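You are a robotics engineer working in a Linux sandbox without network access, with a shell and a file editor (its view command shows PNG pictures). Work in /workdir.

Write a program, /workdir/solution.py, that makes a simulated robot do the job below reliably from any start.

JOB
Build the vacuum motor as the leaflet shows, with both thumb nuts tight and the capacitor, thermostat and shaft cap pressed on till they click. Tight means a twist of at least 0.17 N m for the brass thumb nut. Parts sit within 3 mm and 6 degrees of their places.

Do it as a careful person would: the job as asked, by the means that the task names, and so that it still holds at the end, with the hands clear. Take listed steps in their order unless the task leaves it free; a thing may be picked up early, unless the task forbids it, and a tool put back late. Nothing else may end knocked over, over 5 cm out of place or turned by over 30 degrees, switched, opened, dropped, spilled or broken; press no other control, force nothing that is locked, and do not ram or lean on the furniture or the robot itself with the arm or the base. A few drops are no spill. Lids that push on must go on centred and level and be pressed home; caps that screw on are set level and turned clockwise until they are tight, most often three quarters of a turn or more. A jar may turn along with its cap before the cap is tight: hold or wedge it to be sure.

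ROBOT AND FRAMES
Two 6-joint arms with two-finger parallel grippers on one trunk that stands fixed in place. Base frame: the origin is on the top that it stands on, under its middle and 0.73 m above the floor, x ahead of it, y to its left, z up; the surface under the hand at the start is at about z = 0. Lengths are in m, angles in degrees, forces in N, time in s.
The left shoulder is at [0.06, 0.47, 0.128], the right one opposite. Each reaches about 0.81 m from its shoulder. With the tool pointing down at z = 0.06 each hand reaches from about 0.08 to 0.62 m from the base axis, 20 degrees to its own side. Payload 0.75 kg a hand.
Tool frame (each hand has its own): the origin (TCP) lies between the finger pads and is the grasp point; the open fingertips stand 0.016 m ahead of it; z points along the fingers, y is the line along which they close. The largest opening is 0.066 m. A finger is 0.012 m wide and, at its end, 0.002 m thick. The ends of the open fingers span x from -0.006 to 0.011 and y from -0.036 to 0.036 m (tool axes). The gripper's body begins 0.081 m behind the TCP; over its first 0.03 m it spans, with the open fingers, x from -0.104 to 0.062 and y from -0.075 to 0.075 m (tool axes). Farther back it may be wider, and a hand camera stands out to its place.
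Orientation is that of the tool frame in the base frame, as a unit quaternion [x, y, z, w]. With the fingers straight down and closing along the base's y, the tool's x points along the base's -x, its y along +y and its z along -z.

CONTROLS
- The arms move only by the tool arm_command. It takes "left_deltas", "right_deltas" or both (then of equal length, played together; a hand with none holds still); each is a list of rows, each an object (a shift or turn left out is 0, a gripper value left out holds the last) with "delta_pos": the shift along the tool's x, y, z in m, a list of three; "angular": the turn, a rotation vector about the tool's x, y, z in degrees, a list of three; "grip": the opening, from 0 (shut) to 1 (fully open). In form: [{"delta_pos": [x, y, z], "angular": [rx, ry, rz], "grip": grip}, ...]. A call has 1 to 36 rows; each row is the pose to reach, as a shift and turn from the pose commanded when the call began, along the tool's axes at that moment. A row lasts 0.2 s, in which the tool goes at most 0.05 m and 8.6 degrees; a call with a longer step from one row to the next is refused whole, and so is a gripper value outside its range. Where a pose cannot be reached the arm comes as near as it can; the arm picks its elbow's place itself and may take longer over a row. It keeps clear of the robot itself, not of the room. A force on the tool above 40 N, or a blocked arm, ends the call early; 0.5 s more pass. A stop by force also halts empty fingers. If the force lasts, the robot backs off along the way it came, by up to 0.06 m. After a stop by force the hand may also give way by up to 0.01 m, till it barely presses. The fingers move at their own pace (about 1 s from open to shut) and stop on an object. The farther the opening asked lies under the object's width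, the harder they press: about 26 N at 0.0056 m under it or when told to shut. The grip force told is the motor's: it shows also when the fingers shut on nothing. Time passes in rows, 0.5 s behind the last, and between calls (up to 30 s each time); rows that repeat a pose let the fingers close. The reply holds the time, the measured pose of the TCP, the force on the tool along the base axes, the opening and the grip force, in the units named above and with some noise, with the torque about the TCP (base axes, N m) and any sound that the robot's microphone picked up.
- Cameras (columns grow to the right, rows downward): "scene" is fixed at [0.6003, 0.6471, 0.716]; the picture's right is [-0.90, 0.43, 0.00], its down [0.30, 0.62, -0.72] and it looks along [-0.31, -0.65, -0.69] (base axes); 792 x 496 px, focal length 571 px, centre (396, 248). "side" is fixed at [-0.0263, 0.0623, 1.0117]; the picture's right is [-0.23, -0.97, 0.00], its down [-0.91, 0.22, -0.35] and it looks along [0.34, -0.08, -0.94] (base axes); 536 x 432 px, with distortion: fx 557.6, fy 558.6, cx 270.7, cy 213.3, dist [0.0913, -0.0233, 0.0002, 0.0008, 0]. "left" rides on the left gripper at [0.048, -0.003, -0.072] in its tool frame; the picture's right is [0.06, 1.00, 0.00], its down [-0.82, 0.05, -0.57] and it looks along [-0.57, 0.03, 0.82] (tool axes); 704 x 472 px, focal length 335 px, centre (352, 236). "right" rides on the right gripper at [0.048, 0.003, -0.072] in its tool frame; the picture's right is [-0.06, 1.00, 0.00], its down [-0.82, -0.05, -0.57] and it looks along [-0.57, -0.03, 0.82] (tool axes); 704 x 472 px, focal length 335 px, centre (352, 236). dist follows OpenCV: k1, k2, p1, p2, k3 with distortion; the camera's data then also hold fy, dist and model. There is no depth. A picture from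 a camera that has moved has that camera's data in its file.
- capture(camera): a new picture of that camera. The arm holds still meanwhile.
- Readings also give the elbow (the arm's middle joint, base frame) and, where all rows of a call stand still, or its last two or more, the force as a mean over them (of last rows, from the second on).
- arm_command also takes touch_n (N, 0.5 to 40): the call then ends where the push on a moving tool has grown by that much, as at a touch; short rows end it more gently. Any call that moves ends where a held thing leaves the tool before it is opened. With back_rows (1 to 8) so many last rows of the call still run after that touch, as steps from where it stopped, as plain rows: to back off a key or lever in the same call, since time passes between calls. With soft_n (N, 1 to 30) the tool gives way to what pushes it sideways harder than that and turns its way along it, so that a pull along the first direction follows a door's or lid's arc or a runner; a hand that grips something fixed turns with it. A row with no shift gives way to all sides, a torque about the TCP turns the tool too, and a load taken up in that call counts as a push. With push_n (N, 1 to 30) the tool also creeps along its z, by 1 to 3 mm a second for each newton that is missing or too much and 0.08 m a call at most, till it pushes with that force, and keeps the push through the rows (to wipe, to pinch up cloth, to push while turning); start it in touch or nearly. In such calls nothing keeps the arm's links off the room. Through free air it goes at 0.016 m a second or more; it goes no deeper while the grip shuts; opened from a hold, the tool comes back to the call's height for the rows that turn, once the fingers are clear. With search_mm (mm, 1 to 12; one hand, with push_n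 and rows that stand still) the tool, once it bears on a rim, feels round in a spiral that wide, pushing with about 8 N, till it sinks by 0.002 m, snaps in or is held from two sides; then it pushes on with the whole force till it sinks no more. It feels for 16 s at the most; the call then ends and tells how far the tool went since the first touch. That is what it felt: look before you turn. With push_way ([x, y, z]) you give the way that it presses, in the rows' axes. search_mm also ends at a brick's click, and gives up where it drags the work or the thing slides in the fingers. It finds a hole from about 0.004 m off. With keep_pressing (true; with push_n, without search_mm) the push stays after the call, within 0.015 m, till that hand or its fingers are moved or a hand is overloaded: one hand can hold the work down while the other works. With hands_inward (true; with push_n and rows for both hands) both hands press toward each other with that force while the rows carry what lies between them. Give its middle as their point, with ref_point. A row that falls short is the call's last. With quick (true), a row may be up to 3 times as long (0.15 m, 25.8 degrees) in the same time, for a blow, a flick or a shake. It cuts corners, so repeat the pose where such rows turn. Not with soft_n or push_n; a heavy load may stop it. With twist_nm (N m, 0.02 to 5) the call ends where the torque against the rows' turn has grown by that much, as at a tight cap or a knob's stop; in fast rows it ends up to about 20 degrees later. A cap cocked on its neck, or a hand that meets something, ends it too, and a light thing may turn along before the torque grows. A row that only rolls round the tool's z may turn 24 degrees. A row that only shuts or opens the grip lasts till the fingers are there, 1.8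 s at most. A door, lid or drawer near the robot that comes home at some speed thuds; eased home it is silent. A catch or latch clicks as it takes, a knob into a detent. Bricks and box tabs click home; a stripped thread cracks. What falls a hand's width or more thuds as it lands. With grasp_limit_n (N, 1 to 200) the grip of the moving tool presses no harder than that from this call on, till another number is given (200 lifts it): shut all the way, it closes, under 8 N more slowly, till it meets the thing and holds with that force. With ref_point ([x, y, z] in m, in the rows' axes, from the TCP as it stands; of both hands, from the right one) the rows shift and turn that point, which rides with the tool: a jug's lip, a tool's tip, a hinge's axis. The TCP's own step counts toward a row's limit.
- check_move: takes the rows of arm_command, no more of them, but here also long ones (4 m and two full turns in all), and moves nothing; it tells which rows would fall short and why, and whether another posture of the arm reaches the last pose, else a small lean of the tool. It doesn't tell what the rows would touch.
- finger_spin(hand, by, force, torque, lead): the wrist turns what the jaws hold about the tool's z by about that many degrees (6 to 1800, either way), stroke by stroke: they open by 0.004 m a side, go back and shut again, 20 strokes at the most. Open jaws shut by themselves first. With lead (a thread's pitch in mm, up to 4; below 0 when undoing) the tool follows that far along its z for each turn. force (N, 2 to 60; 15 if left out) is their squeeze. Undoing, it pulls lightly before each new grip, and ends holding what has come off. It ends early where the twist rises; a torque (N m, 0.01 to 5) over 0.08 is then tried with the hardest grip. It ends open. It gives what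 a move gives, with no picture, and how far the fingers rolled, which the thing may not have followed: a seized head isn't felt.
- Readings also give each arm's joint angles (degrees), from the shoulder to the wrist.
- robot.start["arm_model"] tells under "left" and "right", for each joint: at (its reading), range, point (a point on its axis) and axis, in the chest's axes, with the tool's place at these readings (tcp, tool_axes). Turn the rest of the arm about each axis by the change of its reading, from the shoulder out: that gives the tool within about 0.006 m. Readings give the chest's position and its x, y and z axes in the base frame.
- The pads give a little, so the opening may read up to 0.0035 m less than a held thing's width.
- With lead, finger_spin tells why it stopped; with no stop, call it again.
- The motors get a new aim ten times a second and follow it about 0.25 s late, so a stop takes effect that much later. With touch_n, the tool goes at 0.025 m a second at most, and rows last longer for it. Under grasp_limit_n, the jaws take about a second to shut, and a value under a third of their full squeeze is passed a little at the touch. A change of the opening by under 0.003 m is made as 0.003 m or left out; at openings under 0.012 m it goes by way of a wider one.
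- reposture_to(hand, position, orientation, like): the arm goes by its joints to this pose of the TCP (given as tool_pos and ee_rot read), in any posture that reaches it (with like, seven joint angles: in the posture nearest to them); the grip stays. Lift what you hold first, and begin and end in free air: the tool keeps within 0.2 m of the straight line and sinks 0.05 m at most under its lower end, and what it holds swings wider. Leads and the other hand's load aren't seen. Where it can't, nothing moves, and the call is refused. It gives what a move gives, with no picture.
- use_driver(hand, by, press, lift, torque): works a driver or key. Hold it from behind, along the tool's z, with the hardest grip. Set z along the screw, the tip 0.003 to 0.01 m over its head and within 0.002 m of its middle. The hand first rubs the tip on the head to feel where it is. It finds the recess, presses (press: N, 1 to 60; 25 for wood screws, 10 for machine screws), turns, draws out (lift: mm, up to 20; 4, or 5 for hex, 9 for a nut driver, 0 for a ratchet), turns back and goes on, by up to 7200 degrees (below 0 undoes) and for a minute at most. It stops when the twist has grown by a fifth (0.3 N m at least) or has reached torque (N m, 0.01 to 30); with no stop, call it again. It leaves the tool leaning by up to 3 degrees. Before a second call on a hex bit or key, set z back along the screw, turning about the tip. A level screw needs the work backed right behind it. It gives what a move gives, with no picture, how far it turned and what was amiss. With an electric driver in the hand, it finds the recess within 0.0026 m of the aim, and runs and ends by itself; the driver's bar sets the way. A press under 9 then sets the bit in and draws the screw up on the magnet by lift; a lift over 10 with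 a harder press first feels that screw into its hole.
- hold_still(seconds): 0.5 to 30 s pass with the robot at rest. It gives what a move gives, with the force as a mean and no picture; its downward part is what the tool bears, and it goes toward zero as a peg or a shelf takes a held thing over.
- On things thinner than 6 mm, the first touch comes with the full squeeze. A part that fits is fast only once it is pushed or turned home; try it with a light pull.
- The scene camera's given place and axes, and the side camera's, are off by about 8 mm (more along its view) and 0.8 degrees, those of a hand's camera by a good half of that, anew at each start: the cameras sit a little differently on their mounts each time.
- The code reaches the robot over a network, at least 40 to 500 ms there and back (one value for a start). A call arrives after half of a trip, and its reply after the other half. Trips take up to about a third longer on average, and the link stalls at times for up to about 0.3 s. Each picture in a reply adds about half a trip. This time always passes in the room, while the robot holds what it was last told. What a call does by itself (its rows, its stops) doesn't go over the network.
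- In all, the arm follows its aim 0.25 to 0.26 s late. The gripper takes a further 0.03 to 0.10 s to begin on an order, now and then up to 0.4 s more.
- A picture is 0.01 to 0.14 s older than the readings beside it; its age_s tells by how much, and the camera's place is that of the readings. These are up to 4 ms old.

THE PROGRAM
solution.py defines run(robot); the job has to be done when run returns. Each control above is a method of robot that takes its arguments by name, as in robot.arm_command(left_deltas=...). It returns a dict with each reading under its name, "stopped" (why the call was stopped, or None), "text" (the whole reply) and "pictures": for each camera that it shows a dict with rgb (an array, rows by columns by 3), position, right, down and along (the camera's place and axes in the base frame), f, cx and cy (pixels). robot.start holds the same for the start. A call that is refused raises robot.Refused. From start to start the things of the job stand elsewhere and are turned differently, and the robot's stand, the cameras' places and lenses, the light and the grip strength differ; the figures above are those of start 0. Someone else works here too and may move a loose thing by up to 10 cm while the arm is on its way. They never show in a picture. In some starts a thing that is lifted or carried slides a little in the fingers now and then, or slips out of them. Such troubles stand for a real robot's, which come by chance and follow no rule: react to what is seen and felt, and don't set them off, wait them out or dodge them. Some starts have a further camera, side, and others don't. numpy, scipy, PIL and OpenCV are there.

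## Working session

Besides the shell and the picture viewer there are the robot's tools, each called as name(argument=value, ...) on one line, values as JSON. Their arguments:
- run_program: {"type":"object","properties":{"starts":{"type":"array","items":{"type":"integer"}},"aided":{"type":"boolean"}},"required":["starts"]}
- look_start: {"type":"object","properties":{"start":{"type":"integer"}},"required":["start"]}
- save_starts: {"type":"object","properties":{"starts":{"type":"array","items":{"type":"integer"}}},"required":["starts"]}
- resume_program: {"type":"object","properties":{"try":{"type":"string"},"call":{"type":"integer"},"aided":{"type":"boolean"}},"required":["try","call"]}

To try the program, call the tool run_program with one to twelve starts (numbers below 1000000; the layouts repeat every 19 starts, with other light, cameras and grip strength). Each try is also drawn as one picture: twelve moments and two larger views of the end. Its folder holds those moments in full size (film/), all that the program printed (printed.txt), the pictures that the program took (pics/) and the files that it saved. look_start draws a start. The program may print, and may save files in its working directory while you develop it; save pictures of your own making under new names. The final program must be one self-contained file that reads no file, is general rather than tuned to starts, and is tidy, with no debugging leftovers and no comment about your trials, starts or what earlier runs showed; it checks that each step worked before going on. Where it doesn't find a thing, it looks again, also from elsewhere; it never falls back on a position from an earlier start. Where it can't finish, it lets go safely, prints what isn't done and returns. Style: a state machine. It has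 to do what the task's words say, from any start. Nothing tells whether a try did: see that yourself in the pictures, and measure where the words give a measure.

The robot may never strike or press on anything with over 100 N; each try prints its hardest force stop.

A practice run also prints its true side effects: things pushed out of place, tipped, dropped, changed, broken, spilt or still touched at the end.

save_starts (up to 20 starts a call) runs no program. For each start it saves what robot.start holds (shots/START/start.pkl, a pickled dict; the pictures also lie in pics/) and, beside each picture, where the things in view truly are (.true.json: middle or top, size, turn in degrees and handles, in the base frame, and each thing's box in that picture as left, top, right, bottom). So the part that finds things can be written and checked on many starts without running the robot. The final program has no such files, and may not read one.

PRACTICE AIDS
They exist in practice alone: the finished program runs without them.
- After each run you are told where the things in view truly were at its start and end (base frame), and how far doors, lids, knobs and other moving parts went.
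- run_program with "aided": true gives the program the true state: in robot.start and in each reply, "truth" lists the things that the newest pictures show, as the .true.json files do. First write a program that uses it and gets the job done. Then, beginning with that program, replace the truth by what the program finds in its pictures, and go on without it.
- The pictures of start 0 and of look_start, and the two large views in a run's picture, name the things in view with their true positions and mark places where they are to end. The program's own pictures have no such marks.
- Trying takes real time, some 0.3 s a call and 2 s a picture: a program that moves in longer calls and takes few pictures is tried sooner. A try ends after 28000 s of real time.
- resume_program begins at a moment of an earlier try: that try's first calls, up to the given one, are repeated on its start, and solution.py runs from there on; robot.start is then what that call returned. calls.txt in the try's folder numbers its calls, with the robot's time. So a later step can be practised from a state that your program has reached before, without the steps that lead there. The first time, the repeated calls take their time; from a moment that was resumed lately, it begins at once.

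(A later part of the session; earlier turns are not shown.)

View /workdir/v/a.png

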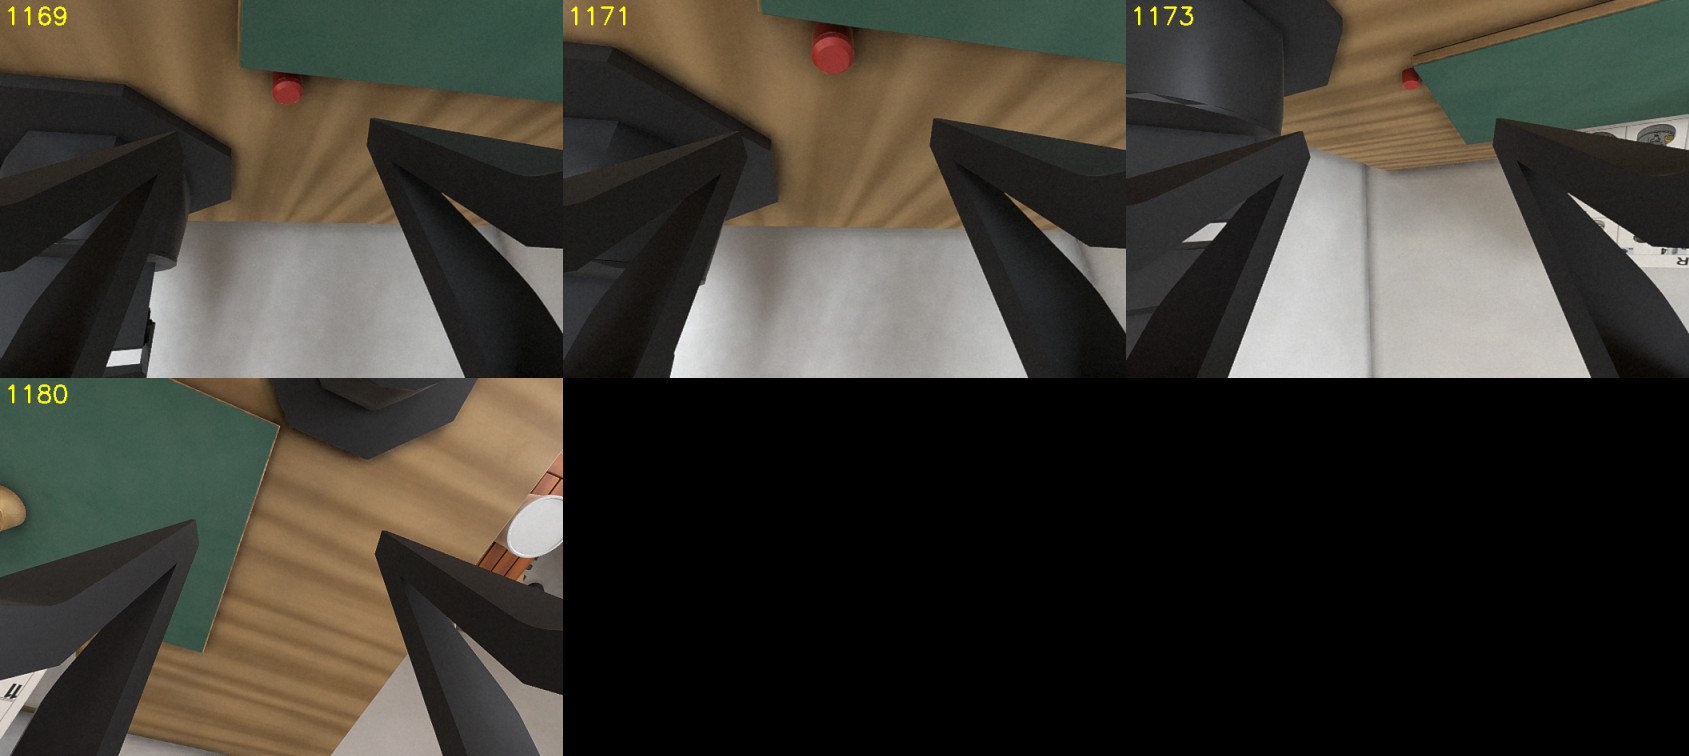

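```bash
cd /workdir && wc -l src/* && cat build.sh && cat src/10_geom.py src/50_arm.py
```

```text
    90 src/10_geom.py
   226 src/20_shape.py
    66 src/30_parts.py
    68 src/35_kinds.py
   219 src/40_see.py
   319 src/50_arm.py
   234 src/60_scene.py
   327 src/65_spot.py
   159 src/70_plan.py
    44 src/75_steps.py
   219 src/80_track.py
   469 src/90_job.py
  2440 total
#!/bin/bash
# build.sh [extra files]: concatenates src and extras into solution.py
cd /workdir; cat src/*.py "$@" > solution.py; python3 -m py_compile solution.py && wc -l solution.py
import contextlib
import copy
import functools
import itertools
import math
import re

import cv2
import numpy as np
from scipy import ndimage
from scipy.optimize import linear_sum_assignment
from scipy.spatial import ConvexHull, cKDTree
from scipy.spatial.transform import Rotation

MM = 0.001
X, Y, Z = np.eye(3)


# ---------------------------------------------------------------- poses

def turn(vector):
    """Rotation matrix of a rotation vector in radians."""
    return cv2.Rodrigues(np.asarray(vector, float))[0]


def turn_vector(rotation):
    if rotation.trace() > 2.9999:
        return (rotation - rotation.T)[[2, 0, 1], [1, 2, 0]] / 2
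    return cv2.Rodrigues(rotation)[0][:, 0]


def about(axis, degrees):
    """The rotation about a unit axis by one angle or by each of many."""
    x, y, z = axis
    cross, angle = np.array([[0, -z, y], [z, 0, -x], [-y, x, 0]]), np.radians(degrees)[..., None, None]
    return np.eye(3) + np.sin(angle) * cross + (1 - np.cos(angle)) * (cross @ cross)


def pose(rotation=np.eye(3), position=(0, 0, 0)):
    result = np.zeros(np.shape(rotation)[:-2] + (4, 4))
    result[..., :3, :3], result[..., :3, 3], result[..., 3, 3] = rotation, position, 1
    return result


def shift(x=0.0, y=0.0, z=0.0):
    return pose(position=(x, y, z))


def inverse(frame):
    return np.linalg.inv(frame)


def apply(frame, points):
    return np.asarray(points) @ frame[:3, :3].T + frame[:3, 3]


def unit(vector):
    return vector / (np.linalg.norm(vector, axis=-1, keepdims=True) + 1e-12)


def angle_between(a, b):
    return math.degrees(math.acos(np.clip(unit(a) @ unit(b), -1, 1)))


def swing(a, b):
    """The shortest rotation that takes direction a to direction b."""
    axis = np.cross(a, b)
    if np.linalg.norm(axis) < 1e-9:
        axis = np.cross(a, X if abs(unit(a)[0]) < 0.9 else Y)
    return about(unit(axis), angle_between(a, b))


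def nudge(frame, step):
    """The frame shifted by step[:3] and turned about its own origin by step[3:]."""
    return pose(turn(step[3:]) @ frame[:3, :3], frame[:3, 3] + step[:3])


def gap(start, goal):
    """The step that nudges start onto goal."""
    return np.r_[goal[:3, 3] - start[:3, 3], turn_vector(goal[:3, :3] @ start[:3, :3].T)]


def wrap(degrees, period=360):
    return (degrees + period / 2) % period - period / 2


def heading(vector):
    return math.degrees(math.atan2(vector[1], vector[0]))


# ---------------------------------------------------------------- the hand's shape, in its tool frame

OPENING = 0.066
FOREARM_RADIUS = 0.04
TIP = np.array([2.5, 0, 17]) * MM
FINGER_SECTIONS = [(17.6, -2.5, 7.5, 0, 2), (-25, -17.5, 21, 4, 22), (-47, -27, 33, 6, 27), (-75, -17, 26, 8, 27)]


def corners(xs, ys, zs):
    return np.array([(x, y, z) for x in xs for y in ys for z in zs], float) * MM


FINGER = [Hull(np.vstack([corners((x0, x1), (y0, y1), [z]) for z, x0, x1, y0, y1 in FINGER_SECTIONS[i:i + 2]])) for i in range(3)]
WHOLE_FINGER = Hull(np.vstack([piece.points for piece in FINGER]))
BODY = [Hull(points) for points in (
    corners((-17, 26), (-77, 77), (-103, -73)), corners((25, 64), (-10, 10), (-92, -71)),
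    corners((-36, 28), (-28, 28), (-150, -80)), corners((-36, 36), (-36, 36), (-265, -150)),
    np.vstack([corners([x], (-27, 27), [z]) for x, z in
               ((-98, -101), (-114, -130), (-70, -148), (-52, -116), (-30, -115), (-30, -140))]))]


def fingers_at(opening):
    """The pieces of both fingers, each with its place in the tool frame."""
    return [(piece, np.diag([1, side, 1, 1]) @ shift(y=opening / 2)) for piece in FINGER for side in SIDES]


def hand_at(tool, opening):
    return [(piece, tool @ place) for piece, place in fingers_at(opening)] + [(piece, tool) for piece in BODY]


@functools.lru_cache(maxsize=64)
def hand_corners(opening):
    return np.vstack([apply(place, piece.points) for piece, place in fingers_at(opening)]), np.vstack([piece.points for piece in BODY])


def hand_distances(points, tool, opening):
    """How far the nearest of the points lie from the fingers and from the body of a hand at that pose."""
    x, y, z = local = tool[:3, :3].T @ (points - tool[:3, 3]).T
    low, high = (z < 0.04) & (abs(x) < 0.05) & (abs(y) < opening / 2 + 0.045), (z < -0.04) & (abs(y) < 0.11) & (x < 0.1)
    fingers = WHOLE_FINGER.distances(np.array([x[low], abs(y[low]) - opening / 2, z[low]])).min(initial=0.04)
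    local = local[:, high]
    return np.array([fingers, min(piece.distances(local).min(initial=0.04) for piece in BODY)])


def finger_edges(opening):
    lines = []
    for side in SIDES:
        def at(x, y, z):
            return x, side * (opening / MM / 2 + y), z
        lines += [(at(-2.3, -0.3, 16), at(7.4, -0.3, 16)), (at(-2.3, -0.3, 16), at(-19.8, 4.6, -32.5)),
                  (at(7.4, 1.7, 16), at(14, 15.8, -16.5))]
    return Wire(*lines)


def tool_axes(lean, towards, roll=0):
    """The fingers point down, leant towards a heading; with no roll the camera is under the hand."""
    return about(Z, towards) @ about(Y, 180 - lean) @ about(Z, roll)


# ---------------------------------------------------------------- the arms

class Trouble(Exception):
    """A step went wrong in a way that a new look may mend."""


class Slip(Trouble):
    """The fingers lost their hold."""


class Arm:
    """One arm. Joint angles are in degrees as the motors read them; tool poses are true ones."""

    LOWEST = np.array([-165, -95, 25, -150, 14, -168.0])
    HIGHEST = np.array([165, 66, 168, 150, 121, 168.0])
    LOADS = np.array([[0, 0, 0], [1, 0.45, 0.12], [0, 1, 0.3], [0, 0, 0], [0, 0, 1], [0, 0, 0]])
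    SAG, SAG_BY_LOAD = np.array([[0, -0.18, 0.1, 0, 0, 0], [0, -0.88, -0.63, 0, -0.15, 0]])
    FRICTION, FRICTION_BY_LOAD = np.array([[0.24, 0.32, 0.42, 0.2, 0.2, 0.18], [0, 0.51, 0, 0, 0.08, 0]])
    STIFFNESS = np.array([63, 250, 280, 43, 75, 9.0])
    ERROR_SPREAD = np.r_[0.9, 0.8, 0.9, 2.2, 1.6, 2.1, [0.45] * 6, 1.3, 0.7, 1.0, [0.3] * 3]
    MIDDLE = np.array([0, 0, 80, 0, 85, 0])

    def __init__(self, robot, name):
        self.robot, self.name = robot, name
        model = robot.start["arm_model"][name]
        points = np.array(model["point"])
        upper = points[3] - points[1]
        self.shoulder = np.round(points[1] + robot.start["chest position"], 3)
        self.side = np.sign(self.shoulder[1])
        self.lengths = np.linalg.norm([upper, points[5] - points[3], model["tcp"] - points[5]], axis=1)
        self.bend = model["at"][3] - angle_between(upper, points[5] - points[3])
        self.errors, self.skew, self.sounds, self.burden = np.zeros(len(self.ERROR_SPREAD)), np.zeros(6), [], 0
        self.read(robot.start)
        self.lose_aim()
        self.mount = self.nominal_mount = inverse(self.forward(self.joints)) @ Picture(robot.start["pictures"][name]).read

    def forward(self, joints):
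        waist, shoulder, elbow, twist, pitch, roll = np.moveaxis(joints, -1, 0)
        base = about(Z, waist)
        fore = base @ about(Y, shoulder + elbow)
        axes = fore @ about(Z, twist) @ about(Y, pitch) @ about(Z, roll)
        links = np.stack([(base @ about(Y, shoulder + self.bend))[..., 2], fore[..., 2], axes[..., 2]], -1)
        return pose(axes, self.shoulder + links @ self.lengths)

    def backward(self, frames):
        """Joint angles for one pose or many; a pose beyond reach gives an elbow below its limit."""
        upper, fore, hand = self.lengths
        wrist = frames[..., :3, 3] - hand * frames[..., :3, 2] - self.shoulder
        reach = np.linalg.norm(wrist, axis=-1)
        waist, slant = np.arctan2(wrist[..., 1], wrist[..., 0]), np.arccos(wrist[..., 2] / reach)
        back = np.arccos(np.clip((upper ** 2 + reach ** 2 - fore ** 2) / (2 * upper * reach), -1, 1))
        ahead = np.arccos(np.clip((fore ** 2 + reach ** 2 - upper ** 2) / (2 * fore * reach), -1, 1))
        arm = about(Z, np.degrees(waist)) @ about(Y, np.degrees(slant + ahead))
        rest = np.swapaxes(arm, -1, -2) @ frames[..., :3, :3]
        angles = [waist, slant - back, back + ahead, np.arctan2(rest[..., 1, 2], rest[..., 0, 2]),
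                  np.arccos(np.clip(rest[..., 2, 2], -1, 1)), np.arctan2(rest[..., 2, 1], -rest[..., 2, 0])]
        return np.degrees(np.stack(angles, -1)) + [0, -self.bend, self.bend, 0, 0, 0]

    def spare(self, joints):
        """How many degrees the joints stay inside their limits."""
        return np.minimum(joints - self.LOWEST, self.HIGHEST - joints).min(-1)

    def tool_at(self, joints, errors=None):
        """The true pose: the joints' readings are off in zero and in scale, and the hand sits a little askew."""
        errors = self.errors if errors is None else errors
        true = joints + errors[:6] + errors[6:12] * np.radians(joints - self.MIDDLE)
        return self.forward(true) @ pose(turn(np.radians(errors[15:])), errors[12:15] * MM)

    def wrist_at(self, tool):
        """The frame whose z is the axis of the wrist's roll, for a tool pose."""
        return tool @ inverse(pose(turn(np.radians(self.errors[15:])), self.errors[12:15] * MM))

    def joints_for(self, tool, rounds=3):
        joints = self.backward(tool)
        for _ in range(rounds):
            joints = self.backward(tool @ inverse(self.tool_at(joints)) @ self.forward(joints))
        return joints

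    def reaches(self, tool):
        return self.spare(self.joints_for(tool)) > 0

    def within_reach(self, tool):
        """The pose, leant a little about the fingertips if that keeps the arm away from its limits."""
        tip, leans = apply(tool, TIP), np.linspace(-15, 15, 61)
        tools = shift(*tip) @ pose(about(unit(np.cross(tip - self.shoulder, Z)), leans)) @ shift(*-tip) @ tool
        return tools[np.argmin(abs(leans) + 70 / np.maximum(self.spare(self.joints_for(tools)) + 6, 0.01))]

    @property
    def tool(self):
        return self.tool_at(self.joints)

    def forearm(self, tool):
        """For a tool pose, the wrist's place and the direction from it to the elbow."""
        upper, fore, hand = self.lengths
        wrist = tool[:3, 3] - hand * tool[:3, 2]
        back, reach = unit(self.shoulder - wrist), np.linalg.norm(self.shoulder - wrist)
        cosine = min((fore ** 2 + reach ** 2 - upper ** 2) / (2 * fore * reach), 1)
        return wrist, cosine * back + math.sqrt(1 - cosine ** 2) * unit(Z - back[2] * back)

    def forearm_distance(self, tool, points):
        wrist, way = self.forearm(tool)
        along = np.clip((points - wrist) @ way, 0, self.lengths[1])
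        return np.linalg.norm(points - wrist - along[:, None] * way, axis=1).min() - FOREARM_RADIUS

    def cloud(self, tool=None):
        """Points on the hand and the forearm."""
        tool = self.tool if tool is None else tool
        wrist, way = self.forearm(tool)
        forearm = apply(pose(swing(Z, way), wrist), post(0, 0, FOREARM_RADIUS, 0, self.lengths[1]))
        return np.vstack([apply(place, piece.cloud) for piece, place in hand_at(tool, self.width)] + [forearm])

    def read(self, reply):
        axes = Rotation.from_quat(reply[f"{self.name}_ee_rot"]).as_matrix()
        self.told = pose(axes, reply[f"{self.name}_tool_pos"])
        self.joints = self.backward(nudge(self.told, self.skew))
        self.width = reply[f"{self.name}_width"]
        self.reply = reply
        self.sounds += re.findall("snap|click|pop", "".join(re.findall("heard:.*", reply["text"])))

    @property
    def clicked(self):
        return self.sounds[-1:] in (["snap"], ["click"])

    def aim_for(self, joints, way=0, push=0):
        """The aim that brings the joints to rest at these readings, coming from a direction, and then pushes down."""
        frame = self.forward(joints)
        slopes = np.sin(np.radians([joints[1] + self.bend, joints[1] + joints[2]]))
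        loads = self.LOADS @ [*slopes, frame[:3, 2] @ about(Z, joints[0])[:, 0]]
        rises = (self.forward(joints + 0.01 * np.eye(6))[:, 2, 3] - frame[2, 3]) / math.radians(0.01)
        sag = self.SAG + self.SAG_BY_LOAD * loads + np.degrees((self.burden - push) * rises / self.STIFFNESS)
        return joints + sag + self.lag + way * (self.FRICTION + self.FRICTION_BY_LOAD * abs(loads))

    def jump(self, tool):
        """Goes through free air to a pose in such a way that the commanded pose is known afterwards."""
        aim = self.aim_for(self.joints_for(tool))
        frame = self.forward(aim)
        self.read(self.robot.reposture_to(hand=self.name, position=frame[:3, 3].tolist(), like=np.insert(aim, 2, 0).tolist(),
                                          orientation=Rotation.from_matrix(frame[:3, :3]).as_quat().tolist()))
        self.aim = aim

    def lose_aim(self):
        """After a stop the commanded pose is not known: it is taken to lie where the joints rest."""
        self.lag = np.zeros(6)
        self.aim = self.aim_for(self.joints)

    def send(self, aims, grips=None):
        """Plays joint aims as rows, with one opening or one for each."""
        grips = np.broadcast_to(grips, len(aims))
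        for first in range(0, len(aims), 36):
            back = inverse(self.forward(self.aim))
            rows = []
            for aim, grip in zip(aims[first:first + 36], grips[first:]):
                step = back @ self.forward(aim)
                rows.append({"delta_pos": step[:3, 3].tolist(), "angular": np.degrees(turn_vector(step[:3, :3])).tolist()})
                if grip is not None:
                    rows[-1]["grip"] = float(np.clip(grip / OPENING, 0, 1))
            self.read(self.robot.arm_command(**{f"{self.name}_deltas": rows}))
            self.aim = aim
            if self.reply["stopped"] or "out of reach" in self.reply["text"]:
                self.lose_aim()
                raise Slip("the part slipped") if "left the tool" in self.reply["text"] else Trouble("the arm was stopped")

    def rows_between(self, start, end, pace):
        samples = [self.forward(start + share * (end - start)) for share in np.linspace(0, 1, 9)]
        steps = np.array([gap(a, b) for a, b in zip(samples, samples[1:])])
        shifts, turns = (8 * np.linalg.norm(part, axis=1).max() for part in (steps[:, :3], steps[:, 3:]))
        count = math.ceil(max(shifts / pace, math.degrees(turns) / 7.8, abs(end - start).max() / 14, 1))
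        return [start + (end - start) * (row + 1) / count for row in range(count)]

    def follow(self, path, pace=0.04, grip=None, free=True):
        """Goes through joint readings. What they fall short by in free air is made up for in the next moves near by."""
        aims, aim, at = [], self.aim, self.joints
        for joints in path:
            way = np.clip((joints - at) / 0.1, -1, 1)
            taut = self.aim_for(at, way)
            self.lag = self.lag * np.exp(-abs(joints - at) / 12)
            if abs(taut - aim).max() > 0.3:
                aims += self.rows_between(aim, taut, 0.04)
                aim = taut
            aims += self.rows_between(aim, self.aim_for(joints, way), pace)
            aim, at = aims[-1], joints
        self.send(aims + [aim], grip)
        if free:
            self.lag = self.lag + (0.45 if pace < 0.02 else 0.2) * (path[-1] - self.joints)

    def line(self, goal):
        """Joint readings along the straight way to a pose."""
        start = self.tool
        step = gap(start, goal)
        count = math.ceil(max(np.linalg.norm(step[:3]) / 0.015, np.linalg.norm(step[3:]) / 0.1, 1))
        path = [self.joints_for(nudge(start, step * (k + 1) / count)) for k in range(count)]
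        if min(self.spare(joints) for joints in path) < -6 or abs(np.diff([self.joints] + path, axis=0)).max() > 40:
            raise Trouble("the way is out of reach")
        return path

    def glide(self, goal, **options):
        self.follow(self.line(goal), **options)

    def shove(self, depth):
        """Moves the aim further down."""
        aim = self.aim + self.joints_for(shift(z=-depth) @ self.tool) - self.joints
        self.send(self.rows_between(self.aim, aim, 0.003) + [aim])

    def press(self, goal, force, rows=4):
        """Aims at a pose, and beyond it by as much as makes the joints push straight down with a force."""
        aim = self.aim_for(self.joints_for(goal), push=force)
        self.send(self.rows_between(self.aim, aim, 0.004) + [aim] * rows)

    def relax(self):
        """Stops pressing and bearing."""
        self.burden = 0
        self.send(self.rows_between(self.aim, self.aim_for(self.joints), 0.02))

    def grip(self, opening):
        self.send([self.aim], opening)

    def rolled(self, aim, roll):
        """Rows that roll the wrist alone from an aim to an angle."""
        return list(np.linspace(aim, np.r_[aim[:5], roll], math.ceil(abs(roll - aim[5]) / 22) + 1)[1:])

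    def regrip(self, roll, opening):
        """Lets go, rolls to an angle and grips again."""
        back = [self.aim] + self.rolled(self.aim, roll)
        self.send(back + back[-1:], [opening] * len(back) + [0])

    def wring(self, roll):
        """Rolls clockwise to an angle; returns the torque against that, with the wrist's own friction in it."""
        rows = self.rolled(self.aim, roll)
        self.send(rows + rows[-1:])
        return -self.tool[:3, 2] @ self.reply[f"{self.name}_moment"]

    def look(self):
        """Takes a picture. The camera's place and the tool's readings disagree a little, which later readings are rid of."""
        picture = Picture(self.robot.capture(camera=self.name)["pictures"][self.name], self)
        frame = picture.read @ inverse(self.nominal_mount)
        self.skew = self.skew + 0.8 * (gap(self.told, frame) - self.skew)
        picture.joints = self.joints = self.backward(frame)
        picture.width = self.width
        return self.mask_fingers(picture)

    def mask_fingers(self, picture):
        picture.free[:] = 1
        for piece, place in fingers_at(picture.width):
            pixels = picture.project(apply(inverse(self.mount) @ place, piece.points))
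            cv2.fillConvexPoly(picture.free, cv2.convexHull(np.round(pixels).astype(np.int32)), 0)
        picture.free = cv2.erode(picture.free, np.ones((5, 5), np.uint8))
        return picture

    def find_fingers(self, pictures):
        """Finds how the camera sits on the hand from the fingers, which stay sharp in a blend of pictures."""
        blend = Picture({**pictures[0].data, "rgb": np.mean([picture.rgb for picture in pictures], 0)})
        fingers, expected = [(finger_edges(pictures[0].width), np.eye(4))], inverse(self.nominal_mount)
        found = max((fit(blend, fingers, expected, certainty((5, 5, 10), 0.4), slide=45, start=shift(z=depth * MM) @ expected)
                     for depth in range(-21, 25, 3)), key=lambda found: found.score)
        self.mount = inverse(found.frame)
        for picture in pictures:
            self.mask_fingers(picture)
        return found.score
```

```bash
cd /workdir && cat src/60_scene.py src/70_plan.py src/75_steps.py
```

```text
# ---------------------------------------------------------------- what is known of the bench

MAT_TOP = 0.012
SURE_FIT = 0.56
MOTOR_PEAKS = np.array([(-STUD, 0, 160), (0, 0, 194), (STUD, 0, 160)]) * MM
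SIGHT = unit(np.array([-0.24, 0, 1]))
SIGHT_IN_PICTURE = np.array([0, -0.2, 1])


def thinned(points, spacing):
    return points[np.unique(np.round(points / spacing).astype(np.int64) @ [1, 1 << 12, 1 << 24], return_index=True)[1]]


class Scene:
    """The things, the growing motor and the arms' errors, which are estimated with the housing's place."""

    def __init__(self, arms):
        self.arms = arms
        self.things, self.failed = [], []
        self.built = [(shape, np.eye(4)) for shape in [HOUSING] + RODS]
        self.housing = None
        self.mat = np.array([[0.15, -0.45], [0.50, 0.45]])
        self.place = np.zeros(3)
        self.doubt = np.diag(np.r_[Arm.ERROR_SPREAD, Arm.ERROR_SPREAD, 30, 30, 10] ** 2)
        self.fixtures = [post(0, 0, 0.025, 0, 0.45), post(0, 0, 0.055, 0, 0.025)] + [
            post(*arm.shoulder[:2], radius, low, high) for arm in arms
            for radius, low, high in ((0.115, 0, 0.024), (0.075, 0.024, 0.17))]
        self.keep_out = [post(*arm.shoulder[:2], 0.112, 0.024, 0.19) for arm in arms] + [post(0, 0, 0.06, 0.024, 0.45)]

    @staticmethod
    def housing_at(place):
        return pose(about(Z, place[2]), (place[0] * MM, place[1] * MM, MAT_TOP))

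    def other(self, arm):
        return self.arms[arm is self.arms[0]]

    def put_housing(self, frame, doubt=(30, 30, 10)):
        self.housing = frame
        self.place = np.r_[frame[:2, 3] / MM, heading(frame[:3, 0])]
        self.doubt[-3:], self.doubt[:, -3:] = 0, 0
        self.doubt[-3:, -3:] = np.diag(np.square(doubt))

    def find_housing(self, picture, stir=0.0, least=0.5, learn=True, **options):
        """Fits the motor in a picture, given how many millimetres it may have moved, and learns from the fit."""
        arm, size = picture.arm, len(Arm.ERROR_SPREAD)
        first = self.arms.index(arm) * size
        state = np.r_[self.arms[0].errors, self.arms[1].errors, self.place]

        def predict(change):
            values = state + change
            return inverse(arm.tool_at(picture.joints, values[first:first + size]) @ arm.mount) @ self.housing_at(values[-3:])

        doubt = self.doubt + np.diag(np.r_[np.zeros(2 * size), stir, stir, stir] ** 2)
        found, change, doubt = fit_and_learn(picture, self.built, predict, doubt, lambda _: variance(0.4, 0.2), **options)
        if found.score < least or found.shown < 0.2:
            return None
        if learn:
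            self.arms[0].errors, self.arms[1].errors, self.place = np.split(state + change, [size, 2 * size])
            self.doubt, self.housing = doubt, self.housing_at(self.place)
        return found

    def pushed(self, picture, screens):
        """Whether a picture shows the motor away from where it stood; if so, its new place is taken."""
        stayed = self.find_housing(picture, stir=1, least=0, learn=False, tries=6, screens=screens)
        score = stayed.score if stayed else 0
        return score < SURE_FIT and bool(self.find_housing(picture, stir=12, least=max(score + 0.08, 0.52), slide=60, tries=36, screens=screens))

    def find_motor(self, pictures):
        """Finds the motor again in pictures of the bench: where it stood, or else pushed and turned."""
        def facing(place):
            return sorted(pictures, key=lambda picture: angle_between(apply(inverse(picture.camera), place), SIGHT_IN_PICTURE))

        before, centre, trials = self.housing, apply(self.housing, DECK * MM * Z), []
        if any([self.find_housing(picture, stir, slide=20, tries=18) for stir, picture in zip((5, 1, 1), facing(centre))]):
            return
        for place, yaw in itertools.product((centre, find_deck(pictures, self)), range(-64, 65, 8)):
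            picture = facing(place)[0]
            to_camera, frame = inverse(picture.camera), pose(about(Z, yaw) @ before[:3, :3], (*place[:2], MAT_TOP))
            found = fit(picture, self.built, to_camera @ frame, certainty(10, (1, 1, 4), to_camera[:3, :3]), slide=60, tries=3)
            trials.append((found.score * min(found.shown, 0.5), picture.camera @ found.frame))
        self.put_housing(max(trials, key=lambda trial: trial[0])[1], (10, 10, 4))
        if not self.calibrate(facing(apply(self.housing, DECK * MM * Z))[:4]):
            self.put_housing(before)

    def shows(self, picture, shape, seat):
        """Whether a picture shows a part at its seat on the motor."""
        screens = [(shape, inverse(picture.camera) @ self.housing @ seat)]
        motor = (self.find_housing(picture, stir=2, least=0.42, tries=9, screens=screens)
                 or self.find_housing(picture, stir=8, slide=45, tries=36))
        if motor is None:
            return False
        expected, screens = motor.frame @ seat, [(member, motor.frame @ place) for member, place in self.built]
        found = fit(picture, [(shape, np.eye(4))], expected, certainty(1.2, 1.5), screens, tries=9)
        return found.score > 0.5 and found.shown > 0.4 and np.linalg.norm(gap(expected @ shift(*shape.centre), found.frame @ shift(*shape.centre))[:3]) < 0.003

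    def calibrate(self, pictures):
        """Learns from the clearest pictures first; returns in how many the housing was found."""
        fits = [(self.find_housing(picture, slide=60, tries=45, learn=False), picture) for picture in pictures]
        ranked = sorted((pair for pair in fits if pair[0]), key=lambda pair: -pair[0].score)
        return sum(bool(self.find_housing(picture, slide=60, tries=45, least=0.58)) for _, picture in ranked)

    def ground(self, points, margin=0.0):
        """The height of the table or the mat under the points."""
        flat = np.asarray(points)[..., :2]
        return MAT_TOP * ((flat > self.mat[0] - margin) & (flat < self.mat[1] + margin)).all(-1)

    def sunk(self, points):
        """How deep the deepest of the points lies in the mat."""
        return np.c_[points[:, :2] - self.mat[0], self.mat[1] - points[:, :2], MAT_TOP - points[:, 2]].min(1).max()

    def bodies(self):
        return [(shape, self.housing @ place) for shape, place in self.built]

    def obstacles(self, ignore=()):
        clouds = [apply(thing.frame, thing.kind.shape.cloud) for thing in self.things if thing not in ignore]
        motor = [apply(self.housing @ place, shape.cloud) for shape, place in self.built if self.housing is not None]
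        return thinned(np.vstack(clouds + motor + self.fixtures + self.keep_out), 0.003)

    def headroom(self, points):
        """How far points stay above the bench and short of the leaflet that leans behind the mat."""
        leaflet = (self.mat[1, 0] + 0.015 - points[..., 0]) * 0.88 + points[..., 2] * 0.47
        return np.minimum(points[..., 2] - self.ground(points, 0.003), leaflet).min(-1)

    def clearance(self, arm, tool, opening, obstacles, load=None):
        """The least distances from the room of the fingers, and of the gripper's body, the forearm and a (shape, pose) load."""
        fingers, body = hand_distances(obstacles, tool, opening)
        finger_corners, body_corners = hand_corners(opening)
        fingers = min(fingers, self.headroom(apply(tool, finger_corners)) + 0.002)
        body = min(body, self.headroom(apply(tool, body_corners)))
        if self.housing is not None:
            body = min(body, arm.forearm_distance(tool, apply(self.housing, MOTOR_PEAKS)))
        if load:
            shape, frame = load[0], tool @ load[1]
            outside = abs((obstacles - frame[:3, 3]) @ frame[:3, :3] - shape.centre) - (shape.box[1] - shape.centre)
            body = min(body, outside.T.max(0).min(), self.headroom(apply(frame, shape.cloud)))
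        return fingers, body

    def way_out(self, arm, tool, opening, obstacles, load=None):
        """Joint readings along a straight way from a tight place into free air, or None."""
        tight = min(self.clearance(arm, tool, opening, obstacles, load))
        if tight > 0.02:
            return []
        for way in [Z, -tool[:3, 2]] + [unit(up * Z + about(Z, side)[:, 0]) for up in (1, 0.2) for side in range(0, 360, 45)]:
            tools = np.array([shift(*way * length) @ tool for length in np.arange(0.012, 0.2, 0.012)])
            spare = arm.spare(arm.backward(tools))
            for count, each in enumerate(tools):
                room = min(self.clearance(arm, each, opening, obstacles, load))
                if spare[count] < 0 or room < max(tight - 0.0015, min(0.7 * tight, 0.01)):
                    break
                if room > 0.024:
                    return [arm.joints_for(passed) for passed in tools[:count + 1]]
        return None

    def route(self, arm, goal, opening, load=None):
        """Three legs of joint readings that lead to a tool pose clear of everything, or None.

        The first leads out into free air and the last, for which the fingers take the opening, from there to the pose.
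        """
        obstacles, checked = np.vstack([self.obstacles(), self.other(arm).cloud()]), {}

        def room_at(tool, width=arm.width):
            return min(self.clearance(arm, tool, width, obstacles, load))

        out, into = (self.way_out(arm, tool, width, obstacles, load) or [] for tool, width in ((arm.tool, arm.width), (goal, opening)))
        into = into[::-1] + [arm.joints_for(goal)]
        start, end = ([arm.joints] + out)[-1], into[0]
        nooks = [(tool[:3, 3], room_at(tool)) for tool in map(arm.tool_at, (start, end))]
        if min(nooks[1][1], room_at(arm.tool_at(end), opening)) < 0.002:
            return None

        def clear(joints):
            tool = arm.tool_at(joints)
            needed = min(room - 0.002 + 0.08 * np.linalg.norm(tool[:3, 3] - place) for place, room in nooks)
            return room_at(tool) > min(needed, 0.017)

        def free(a, b):
            key, count = (*a, *b), math.ceil(abs(b - a).max() / 1.5) + 1
            if key not in checked:
                shares = sorted(np.arange(1, count + 1) / count, key=lambda share: abs(share - 0.5))
                checked[key] = all(clear(a + share * (b - a)) for share in shares)
            return checked[key]

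        def raised(joints, height):
            """Ways to begin a path: up by a height and, with a load, from there on with the fingers turned to point down."""
            tool = arm.tool_at(joints)
            inward = unit((arm.shoulder - tool[:3, 3]) * [1, 1, 0])
            for back in (0, 0.02, 0.04, 0.07, 0.1):
                place = tool[:3, 3] + inward * back + Z * height
                higher, upright = (arm.joints_for(pose(lean @ tool[:3, :3], place)) for lean in (np.eye(3), swing(tool[:3, 2], -Z)))
                if arm.spare(higher) > -2 and abs(higher - joints).max() < 60:
                    return [[higher]] + [[higher, upright]] * bool(load and arm.spare(upright) > -2 and tool[2, 2] > -0.9)
            return []

        def toll(path):
            """The length of a path; with a load, which might slip, the parts that are high or near the bench's rim count more."""
            places = arm.tool_at(np.vstack([np.linspace(a, b, 6) for a, b in zip(path, path[1:])]))[:, :3, 3]
            weights = 1 + bool(load) * (10 * places[1:, 2] + 60 * np.maximum(0.13 - places[1:, 0], 0))
            return weights @ np.linalg.norm(np.diff(places, axis=0), axis=1)

        hubs = [np.r_[joints[0], -22, 100, 0, 85, joints[5]] for joints in (start, end)]
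        ups, downs = ([[]] + [each for height in (0.03, 0.06, 0.11, 0.2) for each in raised(joints, height)] for joints in (start, end))
        plain = sorted(([start] + up + middle + down[::-1] + [end] for up in ups for down in downs for middle in ([], hubs)), key=toll)
        path = next((path for path in plain if all(map(free, path, path[1:]))), None) or groped(start, end, hubs, free)
        return path and (out, path[1:], into[1:])


def groped(start, end, hubs, free):
    """A path through joint space, or None: trees of free steps grow from both ends until they meet."""
    chance, trees, weights = np.random.default_rng(0), ([[start]], [[end]]), np.array([1, 1, 1, 0.5, 0.5, 0.3])

    def nearest(tree, joints):
        return tree[np.linalg.norm((np.array([branch[-1] for branch in tree]) - joints) * weights, axis=1).argmin()]

    for attempt in range(3000):
        side = attempt % 2
        middle = (start, end)[side] + chance.random() * (hubs[chance.integers(2)] - (start, end)[side])
        aim = np.clip(middle + chance.normal(size=6) * 12 / weights, Arm.LOWEST + 3, Arm.HIGHEST - 3)
        branch = nearest(trees[side], aim)
        joints = branch[-1] + (aim - branch[-1]) * min(1, chance.choice((3, 12)) / np.linalg.norm((aim - branch[-1]) * weights))
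        if free(branch[-1], joints):
            trees[side].append(branch + [joints])
            other = nearest(trees[1 - side], joints)
            if free(joints, other[-1]):
                steps, path = (branch + [joints] + other[::-1])[::1 - 2 * side], [start]
                while len(steps) > 1:
                    steps = steps[next((k for k in range(len(steps) - 1, 1, -1) if free(steps[0], steps[k])), 1):]
                    path.append(steps[0])
                return path
    return None


def viewpoint(arm, target, distance, axes, sight=SIGHT):
    """The tool pose that shows the target along a line of sight; the usual one passes just beyond the fingertips."""
    return pose(axes, target - axes @ (distance * sight + arm.mount[:3, 3]))


# ---------------------------------------------------------------- choosing arm, grasp and resting places

class Grasp:
    """A way to hold a part: frame is the tool's pose in the part's frame, bite how far the tips pass the pinch."""

    def __init__(self, grip, lean, bite):
        y, z, closing, width = grip
        axes = swing(Y, closing) @ tool_axes(lean, 0)
        self.frame = pose(axes, np.array([0, y, z]) * MM - axes @ (TIP - bite * MM * Z))
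        self.width, self.lean = width * MM, lean
        self.cost = (5 - bite) / 6


@functools.lru_cache(maxsize=None)
def grasps_of(kind):
    leans = [lean for lean in range(-180, 180, 5) if lean % 10 == 0 or abs(lean) in (5, 45, 135)]
    grasps = [Grasp(grip, lean, bite) for grip in kind.grips for lean in leans for bite in (5, 3, 1)]
    return [grasp for grasp in grasps if hand_distances(kind.shape.cloud, grasp.frame, grasp.width + 0.003).min() > 0]


def round_about(obstacles, place):
    """The obstacles that matter to a hand at a place; the farther ones are thinned out."""
    away = np.linalg.norm(obstacles[:, :2] - place[:2], axis=1)
    close = (away < 0.07) & (obstacles[:, 2] > place[2] - 0.025)
    return np.vstack([obstacles[close], thinned(obstacles[~close & (away < 0.26)], 0.008)])


class Site:
    """A place at which a part is taken or left: the hand must be free there and up to rise above it.

    A choice is the index of an arm and a grasp. Its cost is a hopeful guess until it has been settled.
    screens are (shape, pose) bodies that had better not hide the part from the hand's camera.
    """

    def __init__(self, scene, kind, frame, obstacles, rise=0.045, slack=0.014, least=0.002, leans=(-58, 58), roll=168, screens=()):
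        self.scene, self.kind, self.frame, self.obstacles = scene, kind, frame, obstacles
        self.rise, self.slack, self.least, self.screens = rise, slack, least, screens
        self.choices, self.frames, self.stances = list(itertools.product(scene.arms, grasps_of(kind))), frame @ kind.twins(), {}
        tools = self.frames @ np.array([grasp.frame for grasp in grasps_of(kind)])[:, None]
        self.strains = np.vstack([self.strains_of(arm, tools, leans, roll) for arm in scene.arms])
        self.costs = self.strains.min(1) + 0.4

    def opening(self, grasp):
        return min(grasp.width + self.slack, OPENING)

    def strains_of(self, arm, tools, leans, roll):
        """For each grasp and each of the part's like poses, how awkward it is for the arm; infinite if out of reach."""
        lean, askew = np.degrees(np.arctan2(-tools[..., 2, 0], -tools[..., 2, 2])), abs(tools[..., 2, 1])
        usable = (lean > leans[0] - 2) & (lean < leans[1] + 2) & (askew < 0.55)
        joints = arm.joints_for(np.array([tools[usable], shift(z=self.rise) @ tools[usable]]), 1)
        spare, (twist, _, rolled) = arm.spare(joints).min(0), abs(joints[0, :, 3:].T)
        strains = 2 * askew + abs(lean - leans[1] / 5) / (10 + 1.2 * leans[1]) + np.where(usable, 0, np.inf)
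        strains[usable] += np.where((spare > 2) & (rolled < roll), 4 / np.maximum(spare, 1) + twist / 120 + rolled / 500, np.inf)
        return strains.astype(np.float32)

    def settle(self, choice):
        """Finds the best of the part's like poses for a choice, and its true cost; returns whether that was news."""
        if choice in self.stances:
            return False
        (arm, grasp), strains = self.choices[choice], self.strains[choice]
        self.costs[choice], self.stances[choice] = np.inf, None
        for twin in np.argsort(strains):
            if strains[twin] + 0.4 < self.costs[choice]:
                tool = self.frames[twin] @ grasp.frame
                cost, over = strains[twin] + self.crowding(arm, tool, grasp), shift(z=self.rise) @ tool
                if cost < self.costs[choice]:
                    cost += 2 * (self.scene.way_out(arm, over, self.opening(grasp), self.obstacles) is None)
                if cost < self.costs[choice]:
                    self.costs[choice], self.stances[choice] = cost, self.frames[twin]
        return True

    def crowding(self, arm, tool, grasp):
        fingers = body = 1.0
        for height in np.linspace(0, self.rise, 2 + int(self.rise / 0.04)):
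            fingers, body = np.minimum((fingers, body), self.scene.clearance(arm, shift(z=height) @ tool, self.opening(grasp), self.obstacles))
            if fingers < self.least - 0.0015 or body < 0.003:
                return math.inf
        to_camera = inverse(shift(z=self.rise - 0.01) @ tool @ arm.mount)
        part = apply(inverse(grasp.frame @ arm.mount), self.kind.shape.cloud[::40])
        covered = hidden(part, [(shape, to_camera @ frame) for shape, frame in self.screens]).mean()
        return 0.002 / (fingers - self.least + 0.002) + 0.003 / body + (0.006 / body) ** 3 + 1.5 * covered


class Move:
    """One arm takes a part at one site and leaves it at another."""

    def __init__(self, source, choice, target):
        self.source, self.choice, self.target = source, choice, target
        self.arm, self.grasp = source.choices[choice]
        self.start, self.end = source.stances.get(choice), target.stances.get(choice)
        self.cost = self.grasp.cost + source.costs[choice] + target.costs[choice]


def hopeful_chain(source, stops, goal, dislikes):
    """The cheapest moves from the source to the goal, by the costs as they are known so far."""
    sites = [goal] + stops
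    costs, onward = np.array([site.costs for site in sites]), np.r_[0, np.full(len(stops), np.inf)]
    for _ in range(4):
        in_hand = dislikes + (costs + onward[:, None]).min(0)
        onward[1:] = (costs[1:] + in_hand).min(1)
    chain, site = [], source
    while site is not goal and (site.costs + in_hand).min() < np.inf:
        choice = (site.costs + in_hand).argmin()
        chain.append(Move(site, choice, sites[(costs[:, choice] + onward).argmin()]))
        site = chain[-1].target
    return chain


def best_chain(source, stops, goal, toll):
    """Settles the costs along the hopeful chain until it holds. Each move costs a toll, and more if its like has failed."""
    failures = [sum(used is arm and abs(failed.lean - grasp.lean) < 12 for used, failed in source.scene.failed) for arm, grasp in source.choices]
    dislikes = np.float32([toll + grasp.cost for _, grasp in source.choices]) + np.float32(failures)
    while True:
        chain = hopeful_chain(source, stops, goal, dislikes)
        ends = [(site, move.choice) for move in chain for site in (move.source, move.target)]
        if not any(site.settle(choice) for site, choice in ends[-1:] + ends):
            return chain


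def free_spots(scene, thing, obstacles, count=5):
    """Places on the bench with the most room for the part and for the hand, not near each other."""
    grid = np.mgrid[0.10:0.46:0.012, -0.36:0.36:0.012].reshape(2, -1).T
    room, elbowroom = (cKDTree(points[:, :2]).query(grid)[0] for points in (obstacles, obstacles[obstacles[:, 2] > 0.1]))
    edge = abs(np.minimum(grid - scene.mat[0], scene.mat[1] - grid).min(1))
    reach = np.min([np.linalg.norm(grid - arm.shoulder[:2], axis=1) for arm in scene.arms], 0)
    size = min(thing.kind.shape.radius, 0.05)
    worth = np.minimum(room - size, 0.055) - 0.06 * abs(grid[:, 1]) + 0.2 * np.minimum(reach - 0.3, 0) + np.minimum(elbowroom - 0.1, 0) / 2
    worth[(edge < size + 0.012) | (room < size + 0.012)] = -np.inf
    spots = []
    while len(spots) < count and worth.max() > -np.inf:
        spots.append(grid[worth.argmax()])
        worth[np.linalg.norm(grid - spots[-1], axis=1) < 0.09] = -np.inf
    return spots


def rests(scene, kind, spot, obstacles):
    """The sites at which a part can be put down at a spot, upright or on its side."""
    shape, obstacles = kind.shape, round_about(obstacles, np.r_[spot, 0])
    plan = cKDTree(obstacles[:, :2])
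    for rotation in itertools.chain(*kind.postures(30)):
        cloud = (shape.cloud - shape.centre) @ rotation.T
        cloud += [*spot, scene.ground(spot) - cloud[:, 2].min()]
        level = np.ptp(scene.ground(cloud[cloud[:, 2] < cloud[:, 2].min() + 0.014], 0.006)) == 0
        if rotation[2, 2] > -0.01 and level and plan.query(cloud[::4, :2])[0].min() > 0.01:
            yield Site(scene, kind, pose(rotation, cloud[0] - rotation @ shape.cloud[0]), obstacles)


def next_move(scene, thing, goal, toll):
    """The move that takes a part to its goal or, if no grasp suits both ends, to a better resting place."""
    obstacles = scene.obstacles([thing])
    sunk = 0 if thing.slant else scene.ground(thing.centre) - apply(thing.frame, thing.kind.shape.cloud)[:, 2].min()
    source = Site(scene, thing.kind, shift(z=np.clip(sunk, -0.004, 0.012)) @ thing.frame, round_about(obstacles, thing.frame[:3, 3]))
    chain = best_chain(source, [], goal, toll)
    if not chain or chain[0].cost > goal.costs.min() + 3 + toll:
        stops = [site for spot in free_spots(scene, thing, obstacles) for site in rests(scene, thing.kind, spot, obstacles)]
        chain = best_chain(source, stops, goal, toll)
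    return chain[0] if chain else None


# ---------------------------------------------------------------- the leaflet

HOVER = 0.018
THREAD_START = 0.006
ELBOWROOM = 0.006
FREE_TURNING, MOST_TURNING = 1600, 4000
# Twists as the wrist reads them, some 0.04 N m over what the nut gets. Each further tug at a snug nut asks for less.
SNUG_TWIST, TIGHT_TWISTS = 0.12, (0.31, 0.27, 0.24, 0.22, 0.21)


class Step:
    """A part goes to a place on the housing.

    On its way down something has to enter at each gate: a height above the place, and the members that it meets there.
    """

    def __init__(self, name, place, gates, yaw=0, ending="rest", leans=(-50, 50), drop=0):
        self.kind, self.ending, self.leans = KINDS[name], ending, leans
        self.place = pose(about(Z, yaw), np.array(place) * MM)
        self.gates, self.drop = [(height * MM, mates) for height, mates in gates], drop * MM

    def site(self, scene, thing):
        frame = scene.housing @ shift(z=self.drop) @ self.place
        return Site(scene, self.kind, frame, round_about(scene.obstacles([thing]), frame[:3, 3]),
                    self.gates[0][0] + HOVER, 0.007, 0.0005, self.leans, 110 if self.ending == "screw" else 168, scene.bodies())


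STEPS = [
    Step("thermostat", (27, -41.8, DECK), [(5.5, [])], ending="click", leans=(-30, 30)),
    Step("capacitor", (-26, -40.9, DECK), [(5.7, [])], ending="click", leans=(-30, 30)),
    Step("bearing", (0, 0, DECK), [(4.6, [])], drop=2),
    *[Step("steel spacer", (s * STUD, 0, DECK), [(114, [rod])]) for s, rod in zip(SIDES, RODS)],
    Step("field coil", (0, 0, 69), [(82, RODS)]),
    Step("armature", (0, 0, 32), [(73, [COIL]), (24, [])], leans=(-56, 56)),
    Step("brush plate", (0, 0, 98.2), [(77, [ARMATURE]), (60, RODS), (22.5, [])]),
    *[Step("brush", (0, s * PIN, 120.4), [(11.5, [PLATE])], yaw=90 - 90 * s) for s in SIDES],
    *[Step("nylon spacer", (s * STUD, 0, 120.4), [(37.6, [rod])]) for s, rod in zip(SIDES, RODS)],
    Step("end bracket", (0, 0, 139.4), [(52.6, [ARMATURE]), (18.6, RODS)]),
    *[Step("thumb nut", (s * STUD, 0, 145.2), [(12.8, [rod])], ending="screw", leans=(0, 10)) for s, rod in zip(SIDES, RODS)],
    Step("bearing", (0, 0, 145.2), [(46.8, [ARMATURE]), (4.7, [BRACKET])], drop=2),
    Step("fan", (0, 0, 158), [(34, [ARMATURE])]),
    Step("shaft cap", (0, 0, 182), [(10, [ARMATURE])], ending="click", leans=(-30, 30))]
```

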